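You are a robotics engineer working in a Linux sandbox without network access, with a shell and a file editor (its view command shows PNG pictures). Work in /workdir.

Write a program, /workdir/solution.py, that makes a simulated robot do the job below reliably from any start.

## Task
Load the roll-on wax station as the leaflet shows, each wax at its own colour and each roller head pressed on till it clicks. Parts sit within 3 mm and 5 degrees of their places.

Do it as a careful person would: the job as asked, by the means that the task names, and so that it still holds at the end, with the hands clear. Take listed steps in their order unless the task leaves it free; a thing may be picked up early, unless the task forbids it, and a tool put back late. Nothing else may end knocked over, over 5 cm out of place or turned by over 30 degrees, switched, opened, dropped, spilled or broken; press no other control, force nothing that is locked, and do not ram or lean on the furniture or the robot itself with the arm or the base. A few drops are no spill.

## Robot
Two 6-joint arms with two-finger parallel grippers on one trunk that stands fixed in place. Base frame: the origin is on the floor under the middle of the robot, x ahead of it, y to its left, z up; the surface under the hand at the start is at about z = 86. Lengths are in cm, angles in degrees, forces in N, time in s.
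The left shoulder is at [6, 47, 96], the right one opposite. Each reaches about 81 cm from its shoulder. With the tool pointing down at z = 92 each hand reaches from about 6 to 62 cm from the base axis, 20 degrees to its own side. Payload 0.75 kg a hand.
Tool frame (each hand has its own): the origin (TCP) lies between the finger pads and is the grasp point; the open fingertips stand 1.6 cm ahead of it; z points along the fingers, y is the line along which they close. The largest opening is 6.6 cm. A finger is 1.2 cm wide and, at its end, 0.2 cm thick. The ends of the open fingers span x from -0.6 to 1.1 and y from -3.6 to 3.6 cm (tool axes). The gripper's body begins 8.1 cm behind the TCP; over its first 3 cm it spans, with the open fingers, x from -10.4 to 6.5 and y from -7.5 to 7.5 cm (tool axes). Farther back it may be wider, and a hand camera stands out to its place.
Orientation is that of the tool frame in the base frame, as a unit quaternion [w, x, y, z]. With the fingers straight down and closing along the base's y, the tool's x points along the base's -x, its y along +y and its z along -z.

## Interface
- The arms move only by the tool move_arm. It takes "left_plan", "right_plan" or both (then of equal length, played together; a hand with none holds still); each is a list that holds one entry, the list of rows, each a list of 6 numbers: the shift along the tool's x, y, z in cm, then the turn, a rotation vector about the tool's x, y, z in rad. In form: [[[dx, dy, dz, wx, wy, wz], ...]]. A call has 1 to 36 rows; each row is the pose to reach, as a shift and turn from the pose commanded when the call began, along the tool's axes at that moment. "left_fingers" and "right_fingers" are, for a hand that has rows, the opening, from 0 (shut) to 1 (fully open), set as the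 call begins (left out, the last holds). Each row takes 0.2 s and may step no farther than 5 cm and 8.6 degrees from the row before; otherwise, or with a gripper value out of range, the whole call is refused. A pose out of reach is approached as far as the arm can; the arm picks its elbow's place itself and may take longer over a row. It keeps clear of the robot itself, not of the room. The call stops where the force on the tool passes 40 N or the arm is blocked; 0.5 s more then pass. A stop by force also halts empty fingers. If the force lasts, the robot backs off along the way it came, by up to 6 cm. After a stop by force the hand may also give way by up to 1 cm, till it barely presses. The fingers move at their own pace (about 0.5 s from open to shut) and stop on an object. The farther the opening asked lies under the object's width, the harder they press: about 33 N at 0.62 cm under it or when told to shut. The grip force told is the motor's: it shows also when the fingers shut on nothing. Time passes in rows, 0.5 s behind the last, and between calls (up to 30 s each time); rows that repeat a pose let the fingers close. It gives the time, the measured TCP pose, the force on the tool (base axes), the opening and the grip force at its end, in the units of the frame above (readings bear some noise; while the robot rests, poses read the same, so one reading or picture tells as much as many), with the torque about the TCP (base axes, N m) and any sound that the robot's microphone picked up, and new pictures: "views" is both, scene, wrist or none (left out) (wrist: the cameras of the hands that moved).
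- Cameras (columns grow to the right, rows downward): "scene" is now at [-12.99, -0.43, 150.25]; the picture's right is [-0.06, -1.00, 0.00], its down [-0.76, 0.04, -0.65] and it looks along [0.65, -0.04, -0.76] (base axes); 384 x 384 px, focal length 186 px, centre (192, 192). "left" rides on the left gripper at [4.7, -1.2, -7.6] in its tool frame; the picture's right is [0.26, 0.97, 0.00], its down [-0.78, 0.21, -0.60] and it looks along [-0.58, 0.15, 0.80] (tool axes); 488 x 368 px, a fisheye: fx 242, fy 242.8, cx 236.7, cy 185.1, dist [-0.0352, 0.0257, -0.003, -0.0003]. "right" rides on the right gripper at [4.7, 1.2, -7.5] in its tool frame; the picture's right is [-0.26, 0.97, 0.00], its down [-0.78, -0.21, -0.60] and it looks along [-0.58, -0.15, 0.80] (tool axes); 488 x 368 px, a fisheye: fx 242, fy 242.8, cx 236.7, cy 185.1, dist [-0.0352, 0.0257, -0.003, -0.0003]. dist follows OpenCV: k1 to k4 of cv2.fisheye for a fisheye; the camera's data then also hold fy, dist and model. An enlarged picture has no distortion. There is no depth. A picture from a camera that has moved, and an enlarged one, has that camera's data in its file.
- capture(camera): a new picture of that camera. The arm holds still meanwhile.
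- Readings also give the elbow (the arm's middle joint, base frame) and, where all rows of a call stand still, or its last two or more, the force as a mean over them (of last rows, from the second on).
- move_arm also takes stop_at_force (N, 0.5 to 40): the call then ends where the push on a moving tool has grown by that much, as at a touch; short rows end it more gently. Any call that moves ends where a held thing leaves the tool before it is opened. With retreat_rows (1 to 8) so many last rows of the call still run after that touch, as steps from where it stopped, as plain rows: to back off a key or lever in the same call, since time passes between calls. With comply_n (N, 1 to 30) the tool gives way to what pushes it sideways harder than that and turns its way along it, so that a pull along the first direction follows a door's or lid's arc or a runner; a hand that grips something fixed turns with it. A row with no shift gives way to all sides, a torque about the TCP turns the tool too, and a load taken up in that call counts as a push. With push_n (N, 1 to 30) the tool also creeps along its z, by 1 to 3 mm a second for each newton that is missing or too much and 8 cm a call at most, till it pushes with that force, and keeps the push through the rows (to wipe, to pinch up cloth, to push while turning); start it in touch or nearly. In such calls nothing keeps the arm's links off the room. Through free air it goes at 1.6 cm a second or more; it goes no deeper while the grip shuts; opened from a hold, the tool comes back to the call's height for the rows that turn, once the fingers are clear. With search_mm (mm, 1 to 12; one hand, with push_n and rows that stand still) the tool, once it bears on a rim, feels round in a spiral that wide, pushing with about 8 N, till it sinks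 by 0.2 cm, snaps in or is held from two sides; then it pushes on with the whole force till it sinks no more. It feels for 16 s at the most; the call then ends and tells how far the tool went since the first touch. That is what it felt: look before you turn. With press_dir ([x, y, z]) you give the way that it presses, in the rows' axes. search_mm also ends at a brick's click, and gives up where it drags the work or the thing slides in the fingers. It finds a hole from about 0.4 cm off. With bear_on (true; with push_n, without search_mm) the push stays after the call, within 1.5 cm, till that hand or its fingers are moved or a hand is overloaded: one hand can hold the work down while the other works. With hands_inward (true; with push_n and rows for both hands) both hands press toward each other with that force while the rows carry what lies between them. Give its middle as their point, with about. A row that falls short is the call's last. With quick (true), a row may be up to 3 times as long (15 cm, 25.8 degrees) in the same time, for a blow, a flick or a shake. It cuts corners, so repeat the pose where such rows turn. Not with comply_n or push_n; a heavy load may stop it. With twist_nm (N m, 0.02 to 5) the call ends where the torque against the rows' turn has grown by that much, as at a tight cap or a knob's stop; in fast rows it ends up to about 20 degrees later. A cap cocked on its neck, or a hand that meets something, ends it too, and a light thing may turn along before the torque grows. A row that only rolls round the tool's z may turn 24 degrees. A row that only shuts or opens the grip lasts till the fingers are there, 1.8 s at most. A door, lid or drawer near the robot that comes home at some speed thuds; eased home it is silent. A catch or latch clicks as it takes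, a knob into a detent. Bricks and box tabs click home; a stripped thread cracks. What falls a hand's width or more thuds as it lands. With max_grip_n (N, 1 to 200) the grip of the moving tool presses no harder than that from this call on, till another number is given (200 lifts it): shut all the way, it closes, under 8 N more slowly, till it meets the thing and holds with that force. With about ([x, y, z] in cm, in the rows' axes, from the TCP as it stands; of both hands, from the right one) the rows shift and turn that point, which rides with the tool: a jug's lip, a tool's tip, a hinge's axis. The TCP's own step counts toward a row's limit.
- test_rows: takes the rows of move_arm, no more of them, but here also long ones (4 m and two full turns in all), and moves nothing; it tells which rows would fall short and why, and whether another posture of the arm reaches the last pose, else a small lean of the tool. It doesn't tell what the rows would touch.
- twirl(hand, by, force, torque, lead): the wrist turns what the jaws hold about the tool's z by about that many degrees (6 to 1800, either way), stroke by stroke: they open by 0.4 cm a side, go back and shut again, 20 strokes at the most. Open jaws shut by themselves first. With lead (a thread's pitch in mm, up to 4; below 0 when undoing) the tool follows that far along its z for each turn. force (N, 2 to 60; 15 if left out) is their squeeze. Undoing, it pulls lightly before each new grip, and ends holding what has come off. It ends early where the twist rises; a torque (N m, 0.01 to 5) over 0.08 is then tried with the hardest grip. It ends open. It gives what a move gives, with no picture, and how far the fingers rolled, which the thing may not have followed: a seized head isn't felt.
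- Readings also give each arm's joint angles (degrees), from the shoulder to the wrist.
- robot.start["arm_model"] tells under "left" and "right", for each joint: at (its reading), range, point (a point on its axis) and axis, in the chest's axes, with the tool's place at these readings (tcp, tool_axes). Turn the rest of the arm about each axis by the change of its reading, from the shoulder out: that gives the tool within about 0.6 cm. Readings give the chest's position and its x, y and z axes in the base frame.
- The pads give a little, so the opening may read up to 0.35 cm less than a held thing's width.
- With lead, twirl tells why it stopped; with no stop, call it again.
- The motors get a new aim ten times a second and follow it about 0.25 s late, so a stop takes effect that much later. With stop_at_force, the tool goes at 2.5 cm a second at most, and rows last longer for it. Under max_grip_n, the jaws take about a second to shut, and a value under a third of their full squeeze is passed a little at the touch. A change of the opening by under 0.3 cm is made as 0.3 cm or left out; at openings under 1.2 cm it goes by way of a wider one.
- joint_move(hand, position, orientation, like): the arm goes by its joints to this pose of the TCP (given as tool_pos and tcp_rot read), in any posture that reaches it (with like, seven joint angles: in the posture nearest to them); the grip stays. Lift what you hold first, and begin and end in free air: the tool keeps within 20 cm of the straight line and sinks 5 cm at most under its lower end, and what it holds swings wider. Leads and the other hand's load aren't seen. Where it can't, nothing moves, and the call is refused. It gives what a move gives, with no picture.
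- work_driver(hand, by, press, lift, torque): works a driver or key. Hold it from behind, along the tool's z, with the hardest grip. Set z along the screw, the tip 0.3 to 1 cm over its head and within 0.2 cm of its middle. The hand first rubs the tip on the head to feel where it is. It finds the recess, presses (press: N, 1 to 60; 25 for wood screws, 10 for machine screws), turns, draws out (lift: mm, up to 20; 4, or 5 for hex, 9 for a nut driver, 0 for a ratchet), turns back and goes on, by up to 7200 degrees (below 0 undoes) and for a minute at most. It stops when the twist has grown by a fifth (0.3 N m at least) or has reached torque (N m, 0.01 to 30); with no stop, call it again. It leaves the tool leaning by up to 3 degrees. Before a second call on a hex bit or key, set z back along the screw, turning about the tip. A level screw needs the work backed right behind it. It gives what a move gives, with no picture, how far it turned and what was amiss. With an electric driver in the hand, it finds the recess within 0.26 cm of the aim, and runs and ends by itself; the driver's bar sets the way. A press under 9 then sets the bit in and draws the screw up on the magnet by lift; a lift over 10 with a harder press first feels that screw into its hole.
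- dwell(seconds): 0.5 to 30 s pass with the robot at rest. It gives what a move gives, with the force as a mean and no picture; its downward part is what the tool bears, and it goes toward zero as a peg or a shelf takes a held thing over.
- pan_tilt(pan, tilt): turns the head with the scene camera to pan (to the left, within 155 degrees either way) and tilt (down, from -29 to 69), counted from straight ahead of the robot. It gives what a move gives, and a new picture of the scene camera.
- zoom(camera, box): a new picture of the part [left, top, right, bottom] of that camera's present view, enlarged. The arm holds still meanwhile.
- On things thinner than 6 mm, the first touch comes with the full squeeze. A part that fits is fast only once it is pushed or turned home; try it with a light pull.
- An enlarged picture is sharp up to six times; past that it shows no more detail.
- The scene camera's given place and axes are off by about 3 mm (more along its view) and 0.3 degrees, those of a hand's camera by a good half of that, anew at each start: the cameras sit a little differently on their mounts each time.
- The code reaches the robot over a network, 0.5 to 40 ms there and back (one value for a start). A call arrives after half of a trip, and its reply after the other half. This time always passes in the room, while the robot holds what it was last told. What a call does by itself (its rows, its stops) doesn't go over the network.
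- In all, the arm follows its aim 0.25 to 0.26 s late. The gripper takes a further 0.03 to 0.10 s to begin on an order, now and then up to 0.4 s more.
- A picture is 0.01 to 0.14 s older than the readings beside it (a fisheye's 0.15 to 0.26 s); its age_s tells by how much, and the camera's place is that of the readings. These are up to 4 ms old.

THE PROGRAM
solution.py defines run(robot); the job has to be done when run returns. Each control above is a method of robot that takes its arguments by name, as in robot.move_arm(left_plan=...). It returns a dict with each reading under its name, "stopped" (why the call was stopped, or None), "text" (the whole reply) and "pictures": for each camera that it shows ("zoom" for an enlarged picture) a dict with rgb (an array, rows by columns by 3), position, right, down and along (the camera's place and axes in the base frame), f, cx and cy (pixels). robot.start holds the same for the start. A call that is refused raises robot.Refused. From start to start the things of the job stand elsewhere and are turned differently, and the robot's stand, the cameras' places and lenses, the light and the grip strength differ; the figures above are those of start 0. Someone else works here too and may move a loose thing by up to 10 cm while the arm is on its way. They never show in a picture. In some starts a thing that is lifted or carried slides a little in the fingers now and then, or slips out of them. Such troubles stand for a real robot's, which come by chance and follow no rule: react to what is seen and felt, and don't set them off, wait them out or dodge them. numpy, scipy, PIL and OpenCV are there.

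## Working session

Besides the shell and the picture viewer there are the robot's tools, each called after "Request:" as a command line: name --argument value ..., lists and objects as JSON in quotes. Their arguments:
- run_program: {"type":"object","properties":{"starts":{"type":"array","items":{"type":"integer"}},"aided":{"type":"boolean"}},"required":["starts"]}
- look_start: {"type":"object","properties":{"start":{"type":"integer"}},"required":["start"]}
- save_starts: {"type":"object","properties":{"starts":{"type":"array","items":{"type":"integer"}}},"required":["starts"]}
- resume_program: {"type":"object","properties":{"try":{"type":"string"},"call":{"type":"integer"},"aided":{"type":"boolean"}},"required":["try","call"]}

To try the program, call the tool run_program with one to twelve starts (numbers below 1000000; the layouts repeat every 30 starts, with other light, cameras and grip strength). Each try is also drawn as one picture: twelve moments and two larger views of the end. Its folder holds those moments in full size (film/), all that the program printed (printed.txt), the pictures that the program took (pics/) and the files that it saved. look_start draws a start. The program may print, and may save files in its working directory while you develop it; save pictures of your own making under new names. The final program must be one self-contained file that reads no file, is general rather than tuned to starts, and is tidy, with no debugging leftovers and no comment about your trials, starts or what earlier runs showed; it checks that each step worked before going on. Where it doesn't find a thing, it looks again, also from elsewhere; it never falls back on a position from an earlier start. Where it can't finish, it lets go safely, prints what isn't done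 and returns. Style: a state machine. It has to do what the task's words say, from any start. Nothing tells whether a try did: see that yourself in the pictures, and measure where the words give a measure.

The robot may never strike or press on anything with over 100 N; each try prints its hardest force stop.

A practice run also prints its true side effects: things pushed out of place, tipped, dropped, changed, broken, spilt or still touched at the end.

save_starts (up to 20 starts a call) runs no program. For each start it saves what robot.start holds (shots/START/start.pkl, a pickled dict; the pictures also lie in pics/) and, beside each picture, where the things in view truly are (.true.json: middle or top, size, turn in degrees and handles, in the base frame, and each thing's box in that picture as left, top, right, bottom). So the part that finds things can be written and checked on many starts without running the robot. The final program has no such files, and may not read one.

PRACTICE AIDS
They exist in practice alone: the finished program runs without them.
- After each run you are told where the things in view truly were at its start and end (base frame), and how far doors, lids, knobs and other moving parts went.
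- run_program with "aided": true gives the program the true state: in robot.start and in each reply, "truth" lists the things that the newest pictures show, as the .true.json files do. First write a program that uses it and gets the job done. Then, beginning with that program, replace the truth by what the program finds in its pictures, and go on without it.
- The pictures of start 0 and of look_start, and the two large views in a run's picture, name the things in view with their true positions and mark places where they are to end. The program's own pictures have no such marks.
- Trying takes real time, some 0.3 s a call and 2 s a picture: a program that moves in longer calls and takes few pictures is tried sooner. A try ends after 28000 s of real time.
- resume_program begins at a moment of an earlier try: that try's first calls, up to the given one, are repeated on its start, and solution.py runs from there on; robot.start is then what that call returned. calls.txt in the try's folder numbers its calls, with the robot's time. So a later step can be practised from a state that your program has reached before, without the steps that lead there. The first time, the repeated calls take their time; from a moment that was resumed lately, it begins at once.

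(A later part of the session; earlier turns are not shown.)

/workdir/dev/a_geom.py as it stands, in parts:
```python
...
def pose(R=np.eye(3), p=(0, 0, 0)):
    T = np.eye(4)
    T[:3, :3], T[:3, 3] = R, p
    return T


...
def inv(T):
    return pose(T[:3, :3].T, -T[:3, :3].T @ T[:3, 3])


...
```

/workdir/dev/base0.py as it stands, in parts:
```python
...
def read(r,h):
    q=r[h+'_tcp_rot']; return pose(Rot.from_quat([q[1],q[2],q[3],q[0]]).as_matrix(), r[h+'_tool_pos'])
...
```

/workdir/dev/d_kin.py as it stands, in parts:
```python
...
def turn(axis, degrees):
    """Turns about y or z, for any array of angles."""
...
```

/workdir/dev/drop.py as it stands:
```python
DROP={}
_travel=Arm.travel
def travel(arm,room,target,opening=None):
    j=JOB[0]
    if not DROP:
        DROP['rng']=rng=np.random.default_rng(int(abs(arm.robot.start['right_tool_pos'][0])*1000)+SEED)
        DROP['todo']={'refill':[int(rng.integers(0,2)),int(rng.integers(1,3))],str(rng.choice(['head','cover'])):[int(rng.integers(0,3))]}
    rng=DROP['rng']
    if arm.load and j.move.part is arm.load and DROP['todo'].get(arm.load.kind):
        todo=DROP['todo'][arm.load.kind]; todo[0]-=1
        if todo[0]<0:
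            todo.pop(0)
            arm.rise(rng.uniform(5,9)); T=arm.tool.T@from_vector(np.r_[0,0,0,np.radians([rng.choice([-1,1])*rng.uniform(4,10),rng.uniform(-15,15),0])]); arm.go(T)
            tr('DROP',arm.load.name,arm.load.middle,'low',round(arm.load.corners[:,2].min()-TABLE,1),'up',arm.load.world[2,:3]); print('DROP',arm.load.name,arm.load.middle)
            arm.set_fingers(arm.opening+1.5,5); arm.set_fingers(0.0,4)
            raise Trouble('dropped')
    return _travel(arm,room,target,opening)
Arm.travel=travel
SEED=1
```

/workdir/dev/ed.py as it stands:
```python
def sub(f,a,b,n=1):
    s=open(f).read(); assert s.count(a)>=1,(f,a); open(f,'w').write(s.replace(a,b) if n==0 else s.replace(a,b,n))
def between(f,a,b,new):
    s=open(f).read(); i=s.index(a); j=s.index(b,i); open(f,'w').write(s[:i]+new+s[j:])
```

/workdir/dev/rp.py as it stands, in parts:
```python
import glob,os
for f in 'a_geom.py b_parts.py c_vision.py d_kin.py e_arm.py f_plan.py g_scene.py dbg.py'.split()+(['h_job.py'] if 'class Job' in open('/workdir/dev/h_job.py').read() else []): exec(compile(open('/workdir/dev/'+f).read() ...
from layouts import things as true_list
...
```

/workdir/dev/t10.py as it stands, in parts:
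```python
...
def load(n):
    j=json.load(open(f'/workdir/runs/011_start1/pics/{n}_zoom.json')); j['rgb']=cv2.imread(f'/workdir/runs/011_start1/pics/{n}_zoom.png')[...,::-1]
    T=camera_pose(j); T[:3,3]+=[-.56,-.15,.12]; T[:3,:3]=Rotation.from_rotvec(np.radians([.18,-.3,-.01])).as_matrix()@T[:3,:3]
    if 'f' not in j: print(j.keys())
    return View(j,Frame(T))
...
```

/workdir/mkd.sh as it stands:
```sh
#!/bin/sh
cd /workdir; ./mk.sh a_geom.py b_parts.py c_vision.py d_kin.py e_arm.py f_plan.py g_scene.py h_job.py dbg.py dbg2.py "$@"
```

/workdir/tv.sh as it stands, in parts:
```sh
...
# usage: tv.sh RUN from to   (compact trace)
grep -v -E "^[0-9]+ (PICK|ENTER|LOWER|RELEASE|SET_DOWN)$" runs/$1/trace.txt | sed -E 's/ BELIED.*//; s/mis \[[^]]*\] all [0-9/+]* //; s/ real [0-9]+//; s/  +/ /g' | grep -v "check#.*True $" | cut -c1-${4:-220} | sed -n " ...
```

Request:
run_program --starts '[120,121]'

```text
start 120: the program ran to its end; ended at 208 s after 86 calls; force stops 0; side effects: none; picture: runs/022_start120/film.png
truly, at the start (base frame, cm): wax heater dock middle [42.2, 14.7, 87.7], turned -88.0 degrees; cartridge heater middle [48.4, -6.8, 91.3], turned -90.0 degrees; honey wax refill middle [36.0, -27.0, 92.0], turned 43.0 degrees; dust cover middle [36.2, -38.5, 87.7], turned 42.0 degrees; cartridge heater middle [48.4, -16.6, 91.3], turned -90.0 degrees; rose wax refill middle [42.1, -3.2, 92.0], turned 22.0 degrees; dust cover middle [42.5, -36.2, 87.7], turned -90.0 degrees; cartridge heater middle [48.5, -26.4, 91.3], turned -90.0 degrees; azulene wax refill middle [41.9, -16.6, 92.0], turned -90.0 degrees; dust cover middle [48.7, -36.2, 87.7], turned -90.0 degrees; yellow roller head middle [36.2, -14.3, 87.5], turned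 47.0 degrees; pink roller head middle [37.2, -21.2, 87.5], turned 30.0 degrees; blue roller head middle [35.8, -6.8, 87.8], turned -90.0 degrees; waxing parts tray middle [42.4, -21.5, 86.4], turned -90.0 degrees; practice pad middle [64.5, -5.0, 87.1], turned -90.0 degrees; open clay mask tub middle [63.0, 17.0, 87.5], turned -90.0 degrees
truly, at the end (base frame, cm): wax heater dock middle [42.2, 14.7, 87.7], turned -88.0 degrees; cartridge heater middle [34.3, 4.3, 90.9], turned -86.0 degrees; honey wax refill middle [36.0, -27.0, 92.0], turned 43.0 degrees; dust cover middle [36.2, -38.5, 87.7], turned 42.0 degrees; cartridge heater middle [48.4, -16.6, 91.3], turned -90.0 degrees; rose wax refill middle [42.1, -3.2, 92.0], turned 22.0 degrees; dust cover middle [42.5, -36.2, 87.7], turned -90.0 degrees; cartridge heater middle [48.5, -26.4, 91.3], turned -90.0 degrees; azulene wax refill middle [41.9, -16.6, 92.0], turned -90.0 degrees; dust cover middle [48.7, -36.2, 87.7], turned -90.0 degrees; yellow roller head middle [36.2, -14.3, 87.5], turned 47.0 degrees; pink roller head middle [37.2, -21.2, 87.5], turned 30.0 degrees; blue roller head middle [35.8, -6.8, 87.8], turned -90.0 degrees; wax station leaflet middle [43.5, 57.0, 99.3], turned -84.0 degrees; waxing parts tray middle [42.4, -21.5, 86.4], turned -90.0 degrees
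truly, parts that move: palettes drawer slides from 0 (shut) to 308 (open) mm: 0 at the start, 0 to 0 on the way, 0 at the end
ENTER: forced
Not done: honey heater, honey refill, honey head, honey cover, rose heater, rose refill, rose head, rose cover, azulene heater, azulene refill, azulene head, azulene cover
real 262 s, moves 2, troubles 1

start 121: the program ran to its end; ended at 205 s after 99 calls; force stops 0; side effects: none; picture: runs/022_start121/film.png
truly, at the start (base frame, cm): wax heater dock middle [42.1, 28.5, 87.7], turned -100.0 degrees; cartridge heater middle [46.0, 8.4, 91.3], turned -115.0 degrees; honey wax refill middle [39.0, -12.5, 92.0], turned -92.0 degrees; dust cover middle [33.0, -22.0, 87.7], turned -92.0 degrees; cartridge heater middle [45.9, -2.9, 91.3], turned -92.0 degrees; rose wax refill middle [39.7, 7.1, 92.0], turned -92.0 degrees; dust cover middle [39.2, -19.5, 87.7], turned 168.0 degrees; cartridge heater middle [45.5, -12.7, 91.3], turned -92.0 degrees; azulene wax refill middle [39.2, -5.0, 92.0], turned -141.0 degrees; dust cover middle [43.1, -24.7, 87.7], turned -7.0 degrees; yellow roller head middle [33.3, -2.4, 87.8], turned -92.0 degrees; pink roller head middle [32.9, -12.2, 87.8], turned -92.0 degrees; blue roller head middle [33.6, 7.4, 87.8], turned -92.0 degrees; waxing parts tray middle [39.7, -7.6, 86.4], turned -92.0 degrees; practice pad middle [59.5, 10.0, 87.1], turned -90.0 degrees; palettes drawer middle [45.4, -1.0, 74.2], slid to 0.0 (shut 0.0, open 30.8)
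truly, at the end (base frame, cm): wax heater dock middle [42.1, 28.5, 87.7], turned -100.0 degrees; cartridge heater middle [41.7, 20.4, 92.3], turned -100.0 degrees; honey wax refill middle [39.0, -12.5, 92.0], turned -92.0 degrees; dust cover middle [33.0, -22.0, 87.7], turned -92.0 degrees; cartridge heater middle [46.1, -3.1, 91.3], turned -92.0 degrees; rose wax refill middle [39.7, 7.1, 92.0], turned -92.0 degrees; dust cover middle [39.2, -19.5, 87.7], turned 168.0 degrees; cartridge heater middle [45.5, -12.7, 91.3], turned -92.0 degrees; azulene wax refill middle [39.2, -5.0, 92.0], turned -141.0 degrees; dust cover middle [43.1, -24.7, 87.7], turned -7.0 degrees; yellow roller head middle [33.3, -2.4, 87.8], turned -92.0 degrees; pink roller head middle [32.9, -12.2, 87.8], turned -92.0 degrees; blue roller head middle [33.6, 7.4, 87.8], turned -92.0 degrees; wax station leaflet middle [38.7, 72.7, 99.3], turned -92.0 degrees
truly, parts that move: palettes drawer slides from 0 (shut) to 308 (open) mm: 0 at the start, 0 to 0 on the way, 0 at the end; bench scale tare button slides from 0 (shut) to 2 (open) mm: -0 at the start, -0 to -0 on the way, -0 at the end; sachets drawer slides from 0 (shut) to 308 (open) mm: 0 at the start, 0 to 0 on the way, 0 at the end
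SET_DOWN: forced
Not done: honey heater, honey refill, honey head, honey cover, rose heater, rose refill, rose head, rose cover, azulene refill, azulene head, azulene cover
real 272 s, moves 2, troubles 1
```

```bash
cd /workdir; python3 - <<'E'
import pickle
ks=[int(abs(pickle.load(open(f'runs/021_start{n}/log.pkl','rb'))[0][1]['right_tool_pos'][0])*1000) for n in (93,103)]
print(ks)
s=open('dev/drop.py').read()
s=s.replace("    rng=DROP['rng']\n",f"""        if int(abs(arm.robot.start['right_tool_pos'][0])*1000) not in {ks}: DROP['todo']={{'cover':[0,int(rng.integers(0,3)),int(rng.integers(0,3))],'head':[int(rng.integers(0,3))]}}; DROP['more']=2
    rng=DROP['rng']
""").replace("rng.choice([-1,1])*rng.uniform(4,10)","rng.choice([-1,1])*rng.uniform(4,10)*DROP.get('more',1)")
open('dev/drop2.py','w').write(s)
E
./mkd.sh drop2.py
```

```text
[27590, 26210]
```

Request:
run_program --starts '[93,103,122,124,125,127,128,130,131,132]'

```text
start 93: the program ran to its end; ended at 1397 s after 941 calls; force stops 0; side effects: none; picture: runs/023_start93/film.png
truly, at the start (base frame, cm): wax heater dock middle [37.3, 30.7, 87.7], turned -96.0 degrees; cartridge heater middle [43.8, 9.3, 91.3], turned -87.0 degrees; honey wax refill middle [38.5, -8.5, 92.0], turned -90.0 degrees; dust cover middle [34.2, -22.1, 87.7], turned -73.0 degrees; cartridge heater middle [44.4, -0.5, 91.3], turned -87.0 degrees; rose wax refill middle [37.0, 4.5, 92.0], turned -5.0 degrees; dust cover middle [39.5, -20.4, 87.7], turned -87.0 degrees; cartridge heater middle [44.9, -10.3, 91.3], turned -87.0 degrees; azulene wax refill middle [37.9, -0.8, 92.0], turned -87.0 degrees; dust cover middle [45.7, -20.0, 87.7], turned -87.0 degrees; yellow roller head middle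 [30.9, -3.3, 87.5], turned 102.0 degrees; pink roller head middle [33.1, -13.2, 87.5], turned -143.0 degrees; blue roller head middle [31.2, 8.6, 87.8], turned -87.0 degrees; waxing parts tray middle [38.7, -5.7, 86.4], turned -87.0 degrees; practice pad middle [59.5, -11.0, 87.1], turned -90.0 degrees; practice pad middle [59.5, 10.0, 87.1], turned -90.0 degrees
truly, at the end (base frame, cm): wax heater dock middle [37.3, 30.7, 87.7], turned -96.0 degrees; cartridge heater middle [37.4, 22.6, 92.3], turned -96.0 degrees; honey wax refill middle [39.1, 38.5, 94.6], turned 84.0 degrees; dust cover middle [39.1, 38.4, 101.2], turned 82.0 degrees; cartridge heater middle [38.3, 30.5, 92.3], turned -96.0 degrees; rose wax refill middle [38.2, 30.5, 94.6], turned -96.0 degrees; dust cover middle [38.2, 30.5, 101.2], turned -94.0 degrees; cartridge heater middle [39.1, 38.5, 92.3], turned 84.0 degrees; azulene wax refill middle [37.5, 22.7, 94.6], turned 84.0 degrees; dust cover middle [37.5, 22.7, 101.2], turned -96.0 degrees; yellow roller head middle [39.1, 38.5, 100.8], turned 82.0 degrees; pink roller head middle [38.2, 30.5, 100.8], turned 84.0 degrees; blue roller head middle [37.5, 22.7, 100.8], turned -96.0 degrees; wax station leaflet middle [37.5, 68.8, 99.3], turned -87.0 degrees
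truly, parts that move: palettes drawer slides from 0 (shut) to 308 (open) mm: 0 at the start, 0 to 0 on the way, 0 at the end; sachets drawer slides from 0 (shut) to 308 (open) mm: 0 at the start, 0 to 0 on the way, 0 at the end; bench scale tare button slides from 0 (shut) to 2 (open) mm: -0 at the start, -0 to -0 on the way, -0 at the end; lash cases drawer slides from 0 (shut) to 308 (open) mm: 0 at the start, 0 to 0 on the way, 0 at the end
DROP azulene refill [39.75 -1.12 98.78]
ENTER: dropped
DROP azulene refill [43.24 1.84 95.24]
SET_DOWN: dropped
PICK: something has been moved
DROP cover [34.14 -.58 92.01]
ENTER: dropped
The wax station is loaded.
real 2355 s, moves 27, troubles 4

start 103: the program ran to its end; ended at 1173 s after 829 calls; force stops 0; side effects: none; picture: runs/023_start103/film.png
truly, at the start (base frame, cm): wax heater dock middle [43.5, 28.2, 87.7], turned -93.0 degrees; cartridge heater middle [43.6, 7.6, 91.3], turned -87.0 degrees; honey wax refill middle [38.0, -13.7, 92.0], turned -102.0 degrees; dust cover middle [31.1, -23.5, 87.7], turned -85.0 degrees; cartridge heater middle [42.0, -1.1, 91.3], turned -10.0 degrees; rose wax refill middle [37.1, 7.3, 92.0], turned -87.0 degrees; dust cover middle [39.0, -22.1, 87.7], turned -87.0 degrees; cartridge heater middle [44.8, -9.1, 91.3], turned 51.0 degrees; azulene wax refill middle [32.0, 2.4, 92.0], turned 105.0 degrees; dust cover middle [45.2, -21.8, 87.7], turned -87.0 degrees; yellow roller head middle [33.5, -6.1, 87.5], turned 77.0 degrees; pink roller head middle [31.9, -12.6, 87.8], turned -87.0 degrees; blue roller head middle [30.0, 9.7, 87.5], turned -85.0 degrees; waxing parts tray middle [38.3, -7.4, 86.4], turned -87.0 degrees; practice pad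 middle [59.5, 10.0, 87.1], turned -90.0 degrees; practice pad middle [59.5, -11.0, 87.1], turned -90.0 degrees
truly, at the end (base frame, cm): wax heater dock middle [43.5, 28.2, 87.7], turned -93.0 degrees; cartridge heater middle [44.1, 20.2, 92.3], turned -93.0 degrees; honey wax refill middle [44.9, 36.2, 94.6], turned 87.0 degrees; dust cover middle [44.9, 36.1, 101.1], turned 87.0 degrees; cartridge heater middle [44.5, 28.1, 92.3], turned -93.0 degrees; rose wax refill middle [44.4, 28.1, 94.6], turned 88.0 degrees; dust cover middle [44.4, 28.1, 101.1], turned -92.0 degrees; cartridge heater middle [44.9, 36.2, 92.3], turned -93.0 degrees; azulene wax refill middle [44.0, 20.2, 94.6], turned 87.0 degrees; dust cover middle [44.1, 20.2, 101.1], turned -92.0 degrees; yellow roller head middle [44.9, 36.2, 100.8], turned -94.0 degrees; pink roller head middle [44.4, 28.1, 100.8], turned -92.0 degrees; blue roller head middle [44.0, 20.2, 100.8], turned 88.0 degrees; wax station leaflet middle [37.7, 70.5, 99.3], turned -88.0 degrees
truly, parts that move: palettes drawer slides from 0 (shut) to 308 (open) mm: 0 at the start, 0 to 0 on the way, 0 at the end; bench scale tare button slides from 0 (shut) to 2 (open) mm: -0 at the start, -0 to -0 on the way, -0 at the end; sachets drawer slides from 0 (shut) to 308 (open) mm: 0 at the start, 0 to 0 on the way, 0 at the end; lash cases drawer slides from 0 (shut) to 308 (open) mm: 0 at the start, 0 to 0 on the way, 0 at the end; ampoules drawer slides from 0 (shut) to 308 (open) mm: 0 at the start, 0 to 0 on the way, 0 at the end
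DROP rose refill [37.91 7.98 97.7]
ENTER: dropped
DROP honey refill [38.21 -12.29 97.54]
SET_DOWN: dropped
DROP cover [33.4 -3.62 94.87]
ENTER: dropped
The wax station is loaded.
real 2083 s, moves 23, troubles 3

start 122: the program ran to its end; ended at 2014 s after 1064 calls; force stops 0; side effects: none; picture: runs/023_start122/film.png
truly, at the start (base frame, cm): wax heater dock middle [46.5, 26.3, 87.7], turned -85.0 degrees; cartridge heater middle [48.8, 3.0, 91.3], turned -87.0 degrees; honey wax refill middle [43.5, -16.9, 92.0], turned -87.0 degrees; dust cover middle [38.1, -29.7, 87.7], turned -16.0 degrees; cartridge heater middle [49.4, -6.7, 91.3], turned -87.0 degrees; rose wax refill middle [42.3, 2.6, 92.0], turned -87.0 degrees; dust cover middle [44.6, -26.7, 87.7], turned -87.0 degrees; cartridge heater middle [50.0, -16.5, 91.3], turned -87.0 degrees; azulene wax refill middle [42.9, -7.1, 92.0], turned -87.0 degrees; dust cover middle [50.8, -26.3, 87.7], turned -87.0 degrees; yellow roller head middle [36.8, -7.5, 87.8], turned -87.0 degrees; pink roller head middle [37.6, -15.8, 87.5], turned 86.0 degrees; blue roller head middle [37.3, 5.3, 87.5], turned 26.0 degrees; waxing parts tray middle [43.7, -12.0, 86.4], turned -87.0 degrees; practice pad middle [64.5, -16.0, 87.1], turned -90.0 degrees; palettes drawer middle [50.4, -6.0, 74.2], slid to 0.0 (shut 0.0, open 30.8)
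truly, at the end (base frame, cm): wax heater dock middle [46.5, 26.3, 87.7], turned -85.0 degrees; cartridge heater middle [48.2, 18.4, 92.3], turned -84.0 degrees; honey wax refill middle [46.7, 34.3, 94.6], turned 95.0 degrees; dust cover middle [43.8, -1.7, 87.7], turned 150.0 degrees; cartridge heater middle [47.5, 26.3, 92.3], turned -85.0 degrees; rose wax refill middle [47.6, 26.3, 94.6], turned -85.0 degrees; dust cover middle [48.3, 18.3, 101.1], turned -84.0 degrees; cartridge heater middle [46.8, 34.3, 92.3], turned 95.0 degrees; azulene wax refill middle [48.3, 18.3, 94.6], turned -83.0 degrees; dust cover middle [55.8, -25.0, 88.0], turned 133.0 degrees; yellow roller head middle [46.7, 34.3, 100.8], turned 96.0 degrees; pink roller head middle [47.6, 26.3, 100.8], turned 96.0 degrees; blue roller head middle [48.3, 18.3, 100.8], turned -84.0 degrees; wax station leaflet middle [45.0, 65.5, 99.3], turned -87.0 degrees
truly, parts that move: palettes drawer slides from 0 (shut) to 308 (open) mm: 0 at the start, 0 to 0 on the way, 0 at the end; bench scale tare button slides from 0 (shut) to 2 (open) mm: -0 at the start, -0 to -0 on the way, -0 at the end; sachets drawer slides from 0 (shut) to 308 (open) mm: 0 at the start, 0 to 0 on the way, 0 at the end; high frequency wand power switch turns from -10 (shut) to 10 (open) degrees: -10 at the start, -10 to -10 on the way, -10 at the end; ampoules drawer slides from 0 (shut) to 308 (open) mm: 0 at the start, 0 to 0 on the way, 0 at the end
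DROP azulene head [39.99 .89 93.94]
ENTER: dropped
DROP cover [51.76 -26.31 92.38]
SET_DOWN: dropped
DROP cover [38.76 -1.25 92.43]
ENTER: dropped
DROP cover [39.08 -1.3 93]
ENTER: dropped
PICK: missed the cover
Not done: honey cover, rose cover
real 4664 s, moves 25, troubles 5

start 124: the program crashed; ended at 1071 s after 699 calls; force stops 0; side effects: rw cover1 is still touched; picture: runs/023_start124/film.png
truly, at the start (base frame, cm): wax heater dock middle [32.0, 24.7, 87.7], turned 89.0 degrees; cartridge heater middle [39.0, 1.0, 91.3], turned -91.0 degrees; honey wax refill middle [32.2, -18.4, 92.0], turned -91.0 degrees; dust cover middle [26.3, -28.1, 87.7], turned -91.0 degrees; cartridge heater middle [38.9, -7.3, 91.3], turned 150.0 degrees; rose wax refill middle [32.5, 1.2, 92.0], turned -91.0 degrees; dust cover middle [32.5, -28.2, 87.7], turned -91.0 degrees; cartridge heater middle [38.7, -18.5, 91.3], turned -91.0 degrees; azulene wax refill middle [32.4, -8.6, 92.0], turned -91.0 degrees; dust cover middle [38.7, -28.4, 87.7], turned -91.0 degrees; yellow roller head middle [26.3, -6.3, 87.5], turned 175.0 degrees; pink roller head middle [27.1, -16.2, 87.5], turned 171.0 degrees; blue roller head middle [26.1, 3.3, 87.5], turned 41.0 degrees; waxing parts tray middle [32.8, -13.5, 86.4], turned -91.0 degrees; practice pad middle [54.5, -16.0, 87.1], turned -90.0 degrees; practice pad middle [54.5, 5.0, 87.1], turned -90.0 degrees
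truly, at the end (base frame, cm): wax heater dock middle [32.0, 24.7, 87.7], turned 89.0 degrees; cartridge heater middle [30.8, 16.8, 92.3], turned -91.0 degrees; honey wax refill middle [30.8, 16.8, 94.6], turned -91.0 degrees; dust cover middle [28.7, -29.4, 87.7], turned -124.0 degrees; cartridge heater middle [31.0, 24.7, 92.3], turned -91.0 degrees; rose wax refill middle [31.0, 24.6, 94.6], turned -91.0 degrees; dust cover middle [35.2, -1.0, 87.8], turned 6.0 degrees; cartridge heater middle [31.1, 32.7, 92.3], turned 89.0 degrees; azulene wax refill middle [31.1, 32.7, 94.6], turned 89.0 degrees; dust cover middle [38.8, -28.3, 87.7], turned -91.0 degrees; yellow roller head middle [30.8, 16.8, 100.8], turned 90.0 degrees; pink roller head middle [31.0, 24.6, 100.8], turned 89.0 degrees; blue roller head middle [31.1, 32.7, 100.8], turned -92.0 degrees; waxing parts tray middle [32.8, -13.4, 86.4], turned -91.0 degrees; palettes drawer middle [40.4, -6.0, 74.2], slid to 0.0 (shut 0.0, open 30.8); practice pad middle [54.5, 5.0, 87.1], turned -90.0 degrees
truly, parts that move: palettes drawer slides from 0 (shut) to 308 (open) mm: 0 at the start, 0 to 0 on the way, 0 at the end; sachets drawer slides from 0 (shut) to 308 (open) mm: 0 at the start, 0 to 0 on the way, 0 at the end; bench scale tare button slides from 0 (shut) to 2 (open) mm: -0 at the start, -0 to -0 on the way, -0 at the end; lash cases drawer slides from 0 (shut) to 308 (open) mm: 0 at the start, 0 to 0 on the way, 0 at the end; ampoules drawer slides from 0 (shut) to 308 (open) mm: 0 at the start, 0 to 0 on the way, 0 at the end
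DROP honey head [26.77 -6.24 92.81]
SET_DOWN: dropped
DROP cover [26.48 -28.93 96]
SET_DOWN: dropped
DROP cover [27.95 -2.84 95.55]
ENTER: dropped
real 1882 s, moves 20, troubles 3
Traceback (most recent call last):
  File "solution.py", line 1948, in run
    JOB[0]=Job(robot); JOB[0].run()
                       ~~~~~~~~~~^^
  File "solution.py", line 1552, in run
    state = handlers[state]()
  File "solution.py", line 1941, in g
    try: return f(self)
                ~^^^^^^
  File "solution.py", line 1667, in pick
    part.turn_over(90)
    ~~~~~~~~~~~~~~^^^^
  File "solution.py", line 865, in turn_over
    self.T, self.stance_felt = self.T @ middle @ turn("x", angle) @ inv(middle), True
                               ~~~~~~~~~~~~~~~~^~~~~~~~~~~~~~~~~~
ValueError: matmul: Input operand 1 has a mismatch in its core dimension 0, with gufunc signature (n?,k),(k,m?)->(n?,m?) (size 3 is different from 4)

start 125: the program ran to its end; ended at 1377 s after 800 calls; force stops 0; side effects: none; picture: runs/023_start125/film.png
truly, at the start (base frame, cm): wax heater dock middle [32.9, 20.7, 87.7], turned -108.0 degrees; cartridge heater middle [38.8, -5.1, 91.3], turned -91.0 degrees; honey wax refill middle [31.8, -24.6, 92.0], turned -91.0 degrees; dust cover middle [25.9, -34.2, 87.7], turned -91.0 degrees; cartridge heater middle [38.5, -14.9, 91.3], turned -91.0 degrees; rose wax refill middle [32.6, -3.2, 92.0], turned 76.0 degrees; dust cover middle [32.1, -34.4, 87.7], turned -91.0 degrees; cartridge heater middle [38.3, -24.7, 91.3], turned -91.0 degrees; azulene wax refill middle [32.0, -14.8, 92.0], turned -91.0 degrees; dust cover middle [38.3, -34.5, 87.7], turned -91.0 degrees; yellow roller head middle [26.3, -17.4, 87.5], turned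 54.0 degrees; pink roller head middle [25.7, -24.4, 87.8], turned -91.0 degrees; blue roller head middle [26.7, -1.6, 87.5], turned 165.0 degrees; wax station leaflet middle [34.6, 59.8, 99.3], turned -95.0 degrees; waxing parts tray middle [32.4, -19.7, 86.4], turned -91.0 degrees; practice pad middle [54.5, -21.0, 87.1], turned -90.0 degrees
truly, at the end (base frame, cm): wax heater dock middle [32.9, 20.7, 87.7], turned -108.0 degrees; cartridge heater middle [31.3, 12.7, 92.3], turned -108.0 degrees; honey wax refill middle [52.6, 12.2, 87.1], turned -96.0 degrees; dust cover middle [25.9, -34.1, 87.7], turned -91.0 degrees; cartridge heater middle [33.8, 20.4, 92.3], turned -108.0 degrees; rose wax refill middle [33.7, 20.4, 94.6], turned 72.0 degrees; dust cover middle [32.1, -34.3, 87.7], turned -91.0 degrees; cartridge heater middle [36.3, 28.0, 92.3], turned 72.0 degrees; azulene wax refill middle [31.3, 12.8, 94.6], turned -108.0 degrees; dust cover middle [38.3, -34.4, 87.7], turned -91.0 degrees; yellow roller head middle [27.7, -4.3, 87.8], turned 125.0 degrees; pink roller head middle [33.7, 20.4, 100.8], turned -108.0 degrees; blue roller head middle [31.3, 12.7, 100.8], turned -109.0 degrees; wax station leaflet middle [34.6, 59.8, 99.3], turned -95.0 degrees; waxing parts tray middle [32.5, -19.6, 86.4], turned -91.0 degrees; facial sponge middle [52.0, -40.0, 87.2]
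truly, parts that move: palettes drawer slides from 0 (shut) to 308 (open) mm: 0 at the start, 0 to 0 on the way, 0 at the end; sachets drawer slides from 0 (shut) to 308 (open) mm: 0 at the start, 0 to 0 on the way, 0 at the end; bench scale tare button slides from 0 (shut) to 2 (open) mm: -0 at the start, -0 to -0 on the way, -0 at the end
DROP azulene head [26.95 -4.31 92.56]
ENTER: dropped
ENTER: the honey head doesn't go in
Not done: honey refill, honey head, honey cover, rose cover, azulene cover
real 3148 s, moves 18, troubles 2

start 127: the program crashed; ended at 1262 s after 866 calls; force stops 0; side effects: rw cover0 is still touched; picture: runs/023_start127/film.png
truly, at the start (base frame, cm): wax heater dock middle [45.8, 19.5, 87.7], turned -79.0 degrees; cartridge heater middle [51.2, -2.3, 91.3], turned -91.0 degrees; honey wax refill middle [44.4, -21.8, 92.0], turned -91.0 degrees; dust cover middle [38.5, -31.5, 87.7], turned -91.0 degrees; cartridge heater middle [51.1, -12.1, 91.3], turned -91.0 degrees; rose wax refill middle [43.6, -6.4, 92.0], turned 14.0 degrees; dust cover middle [44.7, -31.6, 87.7], turned -91.0 degrees; cartridge heater middle [50.9, -21.9, 91.3], turned -91.0 degrees; azulene wax refill middle [44.6, -12.0, 92.0], turned -91.0 degrees; dust cover middle [50.9, -31.7, 87.7], turned -91.0 degrees; yellow roller head middle [38.5, -11.9, 87.8], turned -91.0 degrees; pink roller head middle [38.3, -21.7, 87.8], turned -91.0 degrees; blue roller head middle [43.7, -1.2, 87.5], turned 166.0 degrees; waxing parts tray middle [45.0, -16.9, 86.4], turned -91.0 degrees; facial sponge middle [62.0, -40.0, 87.2]; practice pad middle [64.5, -21.0, 87.1], turned -90.0 degrees
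truly, at the end (base frame, cm): wax heater dock middle [45.8, 19.5, 87.7], turned -79.0 degrees; cartridge heater middle [45.3, 27.6, 92.3], turned 101.0 degrees; honey wax refill middle [45.3, 27.6, 94.6], turned -79.0 degrees; dust cover middle [46.3, -16.8, 87.8], turned 1.0 degrees; cartridge heater middle [48.3, 11.7, 92.3], turned -80.0 degrees; rose wax refill middle [46.9, 19.6, 94.6], turned -79.0 degrees; dust cover middle [44.7, -31.9, 87.7], turned -92.0 degrees; cartridge heater middle [46.9, 19.6, 92.3], turned -79.0 degrees; azulene wax refill middle [48.3, 11.8, 94.6], turned -80.0 degrees; dust cover middle [50.9, -31.7, 87.7], turned -91.0 degrees; yellow roller head middle [45.3, 27.6, 100.8], turned 100.0 degrees; pink roller head middle [46.9, 19.6, 100.8], turned -78.0 degrees; blue roller head middle [48.3, 11.8, 100.8], turned 99.0 degrees; waxing parts tray middle [45.0, -16.9, 86.4], turned -91.0 degrees; palettes drawer middle [50.4, -11.0, 74.2], slid to 0.0 (shut 0.0, open 30.8); practice pad middle [64.5, -21.0, 87.1], turned -90.0 degrees
truly, parts that move: bench scale tare button slides from 0 (shut) to 2 (open) mm: -0 at the start, -0 to -0 on the way, -0 at the end; sachets drawer slides from 0 (shut) to 308 (open) mm: 0 at the start, 0 to 0 on the way, 0 at the end; palettes drawer slides from 0 (shut) to 308 (open) mm: 0 at the start, 0 to 0 on the way, 0 at the end
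DROP rose head [38.79 -22.27 95.92]
SET_DOWN: dropped
PICK: something has been moved
DROP cover [38.09 -25.8 95.31]
SET_DOWN: dropped
PICK: the cover lies otherwise than it seemed
DROP cover [45.57 -25.21 92.35]
SET_DOWN: dropped
real 2099 s, moves 25, troubles 5
Traceback (most recent call last):
  File "solution.py", line 1948, in run
    JOB[0]=Job(robot); JOB[0].run()
                       ~~~~~~~~~~^^
  File "solution.py", line 1552, in run
    state = handlers[state]()
  File "solution.py", line 1941, in g
    try: return f(self)
                ~^^^^^^
  File "solution.py", line 1667, in pick
    part.turn_over(90)
    ~~~~~~~~~~~~~~^^^^
  File "solution.py", line 865, in turn_over
    self.T, self.stance_felt = self.T @ middle @ turn("x", angle) @ inv(middle), True
                               ~~~~~~~~~~~~~~~~^~~~~~~~~~~~~~~~~~
ValueError: matmul: Input operand 1 has a mismatch in its core dimension 0, with gufunc signature (n?,k),(k,m?)->(n?,m?) (size 3 is different from 4)

start 128: the program crashed; ended at 1100 s after 594 calls; force stops 0; side effects: rw cover0 is still touched; rw cover1 is still touched; picture: runs/023_start128/film.png
truly, at the start (base frame, cm): wax heater dock middle [33.8, 35.2, 87.7], turned 108.0 degrees; cartridge heater middle [39.6, 10.6, 91.3], turned -93.0 degrees; honey wax refill middle [33.3, -11.2, 92.0], turned -67.0 degrees; dust cover middle [26.0, -18.2, 87.7], turned -93.0 degrees; cartridge heater middle [39.1, 0.8, 91.3], turned -93.0 degrees; rose wax refill middle [33.1, 10.9, 92.0], turned -93.0 degrees; dust cover middle [32.2, -18.5, 87.7], turned -93.0 degrees; cartridge heater middle [38.6, -9.0, 91.3], turned -93.0 degrees; azulene wax refill middle [32.6, 1.1, 92.0], turned -93.0 degrees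; dust cover middle [40.0, -21.3, 87.7], turned 76.0 degrees; yellow roller head middle [25.4, 0.5, 87.6], turned -137.0 degrees; pink roller head middle [26.1, -8.4, 87.8], turned -93.0 degrees; blue roller head middle [27.0, 11.2, 87.8], turned -93.0 degrees; waxing parts tray middle [32.9, -3.8, 86.4], turned -93.0 degrees; practice pad middle [54.5, 15.0, 87.1], turned -90.0 degrees; practice pad middle [54.5, -6.0, 87.1], turned -90.0 degrees
truly, at the end (base frame, cm): wax heater dock middle [33.8, 35.2, 87.7], turned 108.0 degrees; cartridge heater middle [35.3, 27.3, 92.3], turned -72.0 degrees; honey wax refill middle [35.2, 27.3, 94.6], turned -72.0 degrees; dust cover middle [15.8, -21.6, 84.7], turned 69.0 degrees; cartridge heater middle [32.9, 34.9, 92.3], turned -72.0 degrees; dust cover middle [33.4, -16.4, 87.8], turned -49.0 degrees; cartridge heater middle [30.3, 42.5, 92.3], turned 108.0 degrees; azulene wax refill middle [30.3, 42.5, 94.6], turned 108.0 degrees; dust cover middle [40.0, -21.3, 87.7], turned 76.0 degrees; yellow roller head middle [35.2, 27.4, 100.8], turned -72.0 degrees; pink roller head middle [32.8, 34.8, 100.8], turned -71.0 degrees; blue roller head middle [30.3, 42.5, 100.8], turned -72.0 degrees; waxing parts tray middle [32.9, -3.9, 86.4], turned -93.0 degrees; facial sponge middle [52.0, -25.0, 87.2]; practice pad middle [54.5, -6.0, 87.1], turned -90.0 degrees; palettes drawer middle [40.4, 4.0, 74.2], slid to 0.0 (shut 0.0, open 30.8)
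truly, parts that move: palettes drawer slides from 0 (shut) to 308 (open) mm: 0 at the start, 0 to 0 on the way, 0 at the end; bench scale tare button slides from 0 (shut) to 2 (open) mm: -0 at the start, -0 to -0 on the way, -0 at the end; sachets drawer slides from 0 (shut) to 308 (open) mm: 0 at the start, 0 to 0 on the way, 0 at the end; lash cases drawer slides from 0 (shut) to 308 (open) mm: 0 at the start, 0 to 0 on the way, 0 at the end; ampoules drawer slides from 0 (shut) to 308 (open) mm: 0 at the start, 0 to 0 on the way, 0 at the end
DROP honey head [26.92 -.22 94.38]
ENTER: dropped
DROP cover [25.28 -18.2 95.51]
ENTER: dropped
DROP cover [31.99 -18.44 94.5]
SET_DOWN: dropped
real 3045 s, moves 15, troubles 3
Traceback (most recent call last):
  File "solution.py", line 1948, in run
    JOB[0]=Job(robot); JOB[0].run()
                       ~~~~~~~~~~^^
  File "solution.py", line 1552, in run
    state = handlers[state]()
  File "solution.py", line 1941, in g
    try: return f(self)
                ~^^^^^^
  File "solution.py", line 1667, in pick
    part.turn_over(90)
    ~~~~~~~~~~~~~~^^^^
  File "solution.py", line 865, in turn_over
    self.T, self.stance_felt = self.T @ middle @ turn("x", angle) @ inv(middle), True
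                               ~~~~~~~~~~~~~~~~^~~~~~~~~~~~~~~~~~
ValueError: matmul: Input operand 1 has a mismatch in its core dimension 0, with gufunc signature (n?,k),(k,m?)->(n?,m?) (size 3 is different from 4)

start 130: the program ran to its end; ended at 1637 s after 1039 calls; force stops 0; side effects: none; picture: runs/023_start130/film.png
truly, at the start (base frame, cm): wax heater dock middle [45.9, 31.9, 87.7], turned -92.0 degrees; cartridge heater middle [48.9, 9.5, 91.3], turned -86.0 degrees; honey wax refill middle [43.0, -8.7, 92.0], turned 21.0 degrees; dust cover middle [38.7, -20.6, 87.7], turned -86.0 degrees; cartridge heater middle [49.5, -0.2, 91.3], turned -86.0 degrees; rose wax refill middle [42.4, 6.2, 92.0], turned 46.0 degrees; dust cover middle [44.7, -22.7, 87.7], turned 3.0 degrees; cartridge heater middle [50.2, -10.0, 91.3], turned -86.0 degrees; azulene wax refill middle [43.0, -0.7, 92.0], turned -86.0 degrees; dust cover middle [44.3, -16.4, 87.7], turned -51.0 degrees; yellow roller head middle [36.9, -1.1, 87.8], turned -86.0 degrees; pink roller head middle [37.6, -10.9, 87.8], turned -86.0 degrees; blue roller head middle [36.3, 8.7, 87.8], turned -86.0 degrees; waxing parts tray middle [43.9, -5.5, 86.4], turned -86.0 degrees; practice pad middle [64.5, 10.0, 87.1], turned -90.0 degrees; open clay mask tub middle [63.0, 32.0, 87.5], turned -90.0 degrees
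truly, at the end (base frame, cm): wax heater dock middle [45.9, 31.9, 87.7], turned -92.0 degrees; cartridge heater middle [46.7, 23.9, 92.3], turned -92.0 degrees; honey wax refill middle [47.2, 40.0, 94.6], turned -92.0 degrees; dust cover middle [46.9, 31.8, 101.1], turned -90.0 degrees; cartridge heater middle [47.0, 31.8, 92.3], turned -92.0 degrees; rose wax refill middle [47.0, 31.8, 94.6], turned 88.0 degrees; dust cover middle [47.1, -23.9, 88.1], turned -10.0 degrees; cartridge heater middle [47.2, 39.9, 92.3], turned -92.0 degrees; azulene wax refill middle [46.7, 23.9, 94.6], turned -91.0 degrees; dust cover middle [46.7, 23.9, 101.2], turned -91.0 degrees; yellow roller head middle [47.2, 40.0, 100.8], turned 88.0 degrees; pink roller head middle [47.0, 31.8, 100.8], turned -91.0 degrees; blue roller head middle [46.7, 23.9, 100.8], turned -91.0 degrees
truly, parts that move: palettes drawer slides from 0 (shut) to 308 (open) mm: 0 at the start, 0 to 0 on the way, 0 at the end; bench scale tare button slides from 0 (shut) to 2 (open) mm: -0 at the start, -0 to -0 on the way, -0 at the end; sachets drawer slides from 0 (shut) to 308 (open) mm: 0 at the start, 0 to 0 on the way, 0 at the end; lash cases drawer slides from 0 (shut) to 308 (open) mm: 0 at the start, 0 to 0 on the way, 0 at the end; high frequency wand power switch turns from -10 (shut) to 10 (open) degrees: -10 at the start, -10 to -10 on the way, -10 at the end
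DROP cover [45.03 -16.64 95.24]
SET_DOWN: dropped
DROP rose head [38.72 -10.49 94.46]
ENTER: dropped
DROP cover [39.35 -20.96 96.56]
SET_DOWN: dropped
PICK: the cover lies otherwise than it seemed
PICK: something has been moved
DROP cover [46.05 -23.37 93.45]
SET_DOWN: dropped
Not done: honey cover
real 3299 s, moves 27, troubles 6

start 131: the program ran to its end; ended at 2121 s after 1056 calls; force stops 0; side effects: rw cover0 is still touched; rw cover2 is still touched; picture: runs/023_start131/film.png
truly, at the start (base frame, cm): wax heater dock middle [36.0, 21.4, 87.7], turned 69.0 degrees; cartridge heater middle [39.9, -1.4, 91.3], turned -91.0 degrees; honey wax refill middle [26.7, -16.3, 92.0], turned -39.0 degrees; dust cover middle [27.1, -30.5, 87.7], turned -91.0 degrees; cartridge heater middle [39.7, -11.2, 91.3], turned -91.0 degrees; rose wax refill middle [33.4, -1.3, 92.0], turned -91.0 degrees; dust cover middle [33.3, -30.7, 87.7], turned -91.0 degrees; cartridge heater middle [38.3, -23.1, 91.3], turned 89.0 degrees; azulene wax refill middle [33.2, -11.1, 92.0], turned -91.0 degrees; dust cover middle [39.5, -30.8, 87.7], turned -91.0 degrees; yellow roller head middle [28.2, -8.8, 87.5], turned 149.0 degrees; pink roller head middle [28.0, -24.6, 87.5], turned 4.0 degrees; blue roller head middle [27.3, -1.1, 87.8], turned -91.0 degrees; waxing parts tray middle [33.6, -16.0, 86.4], turned -91.0 degrees; practice pad middle [54.5, 0.0, 87.1], turned -90.0 degrees; practice pad middle [54.5, -21.0, 87.1], turned -90.0 degrees
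truly, at the end (base frame, cm): wax heater dock middle [36.0, 21.4, 87.7], turned 69.0 degrees; cartridge heater middle [32.2, 14.2, 92.3], turned -111.0 degrees; honey wax refill middle [32.2, 14.2, 94.6], turned -111.0 degrees; dust cover middle [15.6, -29.6, 84.6], turned -35.0 degrees; cartridge heater middle [35.0, 21.7, 92.3], turned -111.0 degrees; rose wax refill middle [34.9, 21.7, 94.6], turned -111.0 degrees; dust cover middle [32.3, 14.1, 101.1], turned -111.0 degrees; cartridge heater middle [37.8, 29.2, 92.3], turned -111.0 degrees; azulene wax refill middle [37.8, 29.2, 94.6], turned -111.0 degrees; dust cover middle [9.8, -33.2, 84.7], turned -6.0 degrees; yellow roller head middle [32.2, 14.2, 100.8], turned 69.0 degrees; pink roller head middle [34.9, 21.7, 100.8], turned 69.0 degrees; blue roller head middle [37.8, 29.2, 100.8], turned -112.0 degrees; wax station leaflet middle [38.0, 59.4, 99.3], turned -90.0 degrees; waxing parts tray middle [33.6, -16.0, 86.4], turned -91.0 degrees; facial sponge middle [52.0, -40.0, 87.2]
truly, parts that move: palettes drawer slides from 0 (shut) to 308 (open) mm: 0 at the start, 0 to 0 on the way, 0 at the end; sachets drawer slides from 0 (shut) to 308 (open) mm: 0 at the start, 0 to 0 on the way, 0 at the end; bench scale tare button slides from 0 (shut) to 2 (open) mm: -0 at the start, -0 to -0 on the way, -0 at the end; high frequency wand power switch turns from -10 (shut) to 10 (open) degrees: -10 at the start, -10 to -10 on the way, -10 at the end
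ENTER: the left arm stopped: stopped in row 7 (left hand): the held thing left the tool; the commanded pose is now the measured one
SET_DOWN: the right arm stopped: stopped in row 9 (right hand): the held thing left the tool; the commanded pose is now the measured one
DROP azulene head [27.91 -.59 93.81]
ENTER: dropped
DROP cover [26.89 -31.26 96.17]
SET_DOWN: dropped
PICK: the cover isn't where it was
DROP cover [39.62 -30.8 95.44]
SET_DOWN: dropped
PICK: missed the cover
Not done: rose cover, azulene cover
real 4873 s, moves 25, troubles 7

start 132: the program crashed; ended at 1135 s after 694 calls; force stops 0; side effects: rw cover2 is still touched; picture: runs/023_start132/film.png
truly, at the start (base frame, cm): wax heater dock middle [37.2, 31.4, 87.7], turned 111.0 degrees; cartridge heater middle [44.9, 8.9, 91.3], turned -92.0 degrees; honey wax refill middle [36.0, -13.5, 92.0], turned 124.0 degrees; dust cover middle [31.5, -20.0, 87.7], turned -92.0 degrees; cartridge heater middle [44.5, -0.9, 91.3], turned -92.0 degrees; rose wax refill middle [38.4, 9.1, 92.0], turned -92.0 degrees; dust cover middle [37.7, -20.2, 87.7], turned -92.0 degrees; cartridge heater middle [44.1, -10.7, 91.3], turned -92.0 degrees; azulene wax refill middle [38.0, -0.6, 92.0], turned -92.0 degrees; dust cover middle [43.9, -20.5, 87.7], turned -92.0 degrees; yellow roller head middle [31.2, -2.2, 87.5], turned 179.0 degrees; pink roller head middle [30.1, -10.4, 87.5], turned 93.0 degrees; blue roller head middle [32.3, 9.4, 87.8], turned -92.0 degrees; waxing parts tray middle [38.3, -5.6, 86.4], turned -92.0 degrees; practice pad middle [59.5, 10.0, 87.1], turned -90.0 degrees; practice pad middle [59.5, -11.0, 87.1], turned -90.0 degrees
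truly, at the end (base frame, cm): wax heater dock middle [37.2, 31.4, 87.7], turned 111.0 degrees; cartridge heater middle [39.1, 23.5, 92.3], turned -69.0 degrees; honey wax refill middle [39.1, 23.5, 94.6], turned 112.0 degrees; dust cover middle [35.3, -24.5, 88.0], turned -47.0 degrees; cartridge heater middle [36.3, 31.1, 92.3], turned -69.0 degrees; rose wax refill middle [36.2, 31.1, 94.6], turned -69.0 degrees; dust cover middle [39.1, 23.5, 101.1], turned -67.0 degrees; cartridge heater middle [33.4, 38.5, 92.3], turned 111.0 degrees; azulene wax refill middle [33.3, 38.4, 94.6], turned 111.0 degrees; dust cover middle [46.6, -22.0, 88.3], turned 21.0 degrees; yellow roller head middle [39.1, 23.5, 100.8], turned 112.0 degrees; pink roller head middle [36.2, 31.1, 100.8], turned 111.0 degrees; blue roller head middle [33.3, 38.4, 100.8], turned -69.0 degrees; facial sponge middle [57.0, -30.0, 87.2]; practice pad middle [59.5, -11.0, 87.1], turned -90.0 degrees; waxing parts tray middle [38.1, -5.8, 86.4], turned -93.0 degrees
truly, parts that move: palettes drawer slides from 0 (shut) to 308 (open) mm: 0 at the start, 0 to 0 on the way, 0 at the end; bench scale tare button slides from 0 (shut) to 2 (open) mm: -0 at the start, -0 to -0 on the way, -0 at the end; sachets drawer slides from 0 (shut) to 308 (open) mm: 0 at the start, 0 to 0 on the way, 0 at the end; lash cases drawer slides from 0 (shut) to 308 (open) mm: 0 at the start, 0 to 0 on the way, 0 at the end
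DROP honey head [30.94 -1.96 94.81]
SET_DOWN: dropped
PICK: something has been moved
DROP cover [31.51 -20.06 94.91]
SET_DOWN: dropped
PICK: missed the cover
DROP cover [44.61 -19.21 93.51]
SET_DOWN: dropped
real 1959 s, moves 20, troubles 5
Traceback (most recent call last):
  File "solution.py", line 1948, in run
    JOB[0]=Job(robot); JOB[0].run()
                       ~~~~~~~~~~^^
  File "solution.py", line 1552, in run
    state = handlers[state]()
  File "solution.py", line 1941, in g
    try: return f(self)
                ~^^^^^^
  File "solution.py", line 1667, in pick
    part.turn_over(90)
    ~~~~~~~~~~~~~~^^^^
  File "solution.py", line 865, in turn_over
    self.T, self.stance_felt = self.T @ middle @ turn("x", angle) @ inv(middle), True
                               ~~~~~~~~~~~~~~~~^~~~~~~~~~~~~~~~~~
ValueError: matmul: Input operand 1 has a mismatch in its core dimension 0, with gufunc signature (n?,k),(k,m?)->(n?,m?) (size 3 is different from 4)
```

```bash
cd /workdir/dev; python3 - <<'E'
from ed import sub
sub('f_plan.py','self.T @ middle @ turn("x", angle) @ inv(middle), True','self.T @ middle @ pose(turn("x", angle)) @ inv(middle), True')
E
grep -n "def turn\b\|def turn(\|def rot(" -A6 a_geom.py d_kin.py | head -30; cd ..; grep -v "steer\| go " runs/023_start125/trace.txt | sed -E 's/mis \[[^]]*\] all [0-9/+]* //; s/ real [0-9]+//; s/  +/ /g' | cut -c1-250 | awk '/MOVE honey refill/{p=1} p{print; n++} n>50{exit}'
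```

```text
a_geom.py:16:def rot(axis, degrees):
a_geom.py-17-    return Rotation.from_euler(axis, degrees, degrees=True).as_matrix()
a_geom.py-18-
a_geom.py-19-
a_geom.py-20-def pose(R=np.eye(3), p=(0, 0, 0)):
a_geom.py-21-    T = np.eye(4)
a_geom.py-22-    T[:3, :3], T[:3, 3] = R, p
--
d_kin.py:12:def turn(axis, degrees):
d_kin.py-13-    """Turns about y or z, for any array of angles."""
d_kin.py-14-    c, s = np.cos(np.radians(degrees)), np.sin(np.radians(degrees))
d_kin.py-15-    i, j = (2, 0) if axis == "y" else (0, 1)
d_kin.py-16-    R = np.tile(np.eye(3), np.shape(c) + (1, 1))
d_kin.py-17-    R[..., i, i], R[..., i, j], R[..., j, i], R[..., j, j] = c, -s, s, c
d_kin.py-18-    return R
474 MOVE honey refill [31.93 -24.37 92] right to [32.78 -3.69 86.4] tilt 20 w 2.2 cost 5.7 call 314
474 PICK
495 check#60 True 
495 look#61 r | refill [.01 -.04 -.02][-.2 -.1 .2] 173/201+183/187 | tool [.08 -.01 .02][0 -.2 -.2] 49/95+77/96
500 SET_DOWN
505 check#62 True arefi:62/90
505 look#63 r | tool [.05 .01 .01][0 -.2 -.1] 52/92+84/84 | hold [.03 -.02 .02][.6 -.1 .5] 117/130+153/154
509 look#64 r | tool [-.02 -.02 .01][0 -0 0] 48/93+73/73 | hold [-.01 -.01 .02][-.1 .1 -0] 139/173+152/152
519 look#65 r | refill [-.06 .06 .01][-.1 -0 .1] 147/151+175/176 | tool [0 -.03 -.02][-.1 0 0] 49/95+95/95
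519 check#66 True 
519 MOVE honey refill [32.79 -3.6 92.01] left final [36.41 28.23 89.06] tilt 30 w 2.2 cost 0.9 call 347
519 PICK
534 check#67 True arefi:53/90
534 look#68 l | refill [.02 .02 .02][0 -.1 -.2] 160/190+187/188 | tool [.01 .02 .05][0 -.1 .1] 51/93+46/46
540 ENTER
555 check#69 True 
555 look#70 l | dock [0 -.02 .01][-.2 .2 -.2] 56/57+178/201 | heater [-.02 .02 -.01][.2 -.2 -.8] 60/63+143/149 | tool [-.18 -.16 .12][-.2 .7 .7] 11/55+40/49 | hold [.04 .02 .02][.1 0 -.4] 130/171+127/131
558 look#71 l | dock [-.01 -0 0][-.2 .2 0] 64/65+199/231 | heater [-.01 .02 -.05][0 -.4 -1] 80/90+109/126 | tool [-.03 -.02 0][-.1 .1 .1] 6/55+44/44 | hold [-.02 .01 .03][0 .1 -.1] 139/172+122/126
562 LOWER
570 RELEASE
574 look#72 l | refill [.02 .07 .07][.3 -.1 -.1] 71/75+33/40 | tool [.03 -.01 -.04][0 .1 -.1] 46/93+7/7
574 check#73 True 
574 MOVE azulene head [26.79 -1.3 87.47] left to [27.38 -3.69 86.4] tilt 30 w 5.0 cost 15.3 call 384
574 PICK
602 check#74 True arefi:34/70 hheat:0/1
602 look#75 l | head [-.02 .02 -0][-.1 -.7 0] 131/139+84/115 | tool [-.14 -.15 -.06][-.4 .3 .4] 48/89+67/95 BELIED cover 46/105+0/0
605 look#76 l | head [.02 0 0][-.1 -.2 0] 128/139+61/70 | tool [.02 .06 .07][-.1 -.3 .1] 44/90+66/90
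609 SET_DOWN
618 check#77 True 
618 look#78 l | tool [.15 -.35 .43][.1 -.1 -.1] 21/69+0/0 | hold [-.03 .03 .03][.2 -.1 .1] 97/114+0/0
633 look#79 l | head [-.09 -.1 -0][0 -.1 -.5] 134/150+0/0 | tool [.15 -.01 -.13][-.4 .2 -.2] 48/86+0/0
633 check#80 True 
633 MOVE azulene head [27.47 -3.91 87.8] left final [31.41 13.01 99.32] tilt 20 w 2.2 cost 1.6 call 420
633 PICK
643 check#81 True 
643 look#82 l | head [-.32 .67 .01][-.1 -.1 -.1] 106/148+102/119 | tool [-.03 -.09 .04][-.7 -.1 .2] 48/93+0/0
649 ENTER
652 DROP azulene head [26.95 -4.31 92.56] low 4.4 up [-.23 -.2 .95]
656 TROUBLE Trouble('dropped')
656 RECOVER
657 LOST azulene head [26.94 -4.3 92.64]
670 check#83 True 
670 SEARCH
672 find#84 ('refill', 'heater') missing []
677 down#85 right [.2 -.6 .2 1.1 -1.4 -2.5] 936/1391
690 down#86 left [.9 -.7 .6 -1.4 .2 -.3] 919/1221
690 FOUND azulene head [26.75 -5.23 87.5] up [-0 1 -0]
690 find#87 ('heater', 'refill', 'head', 'cover') missing []
690 MOVE azulene head [26.75 -5.23 87.5] right to [27.38 -3.69 86.4] tilt 50 w 5.0 cost 9.3 call 450
690 PICK
717 check#88 True 
```

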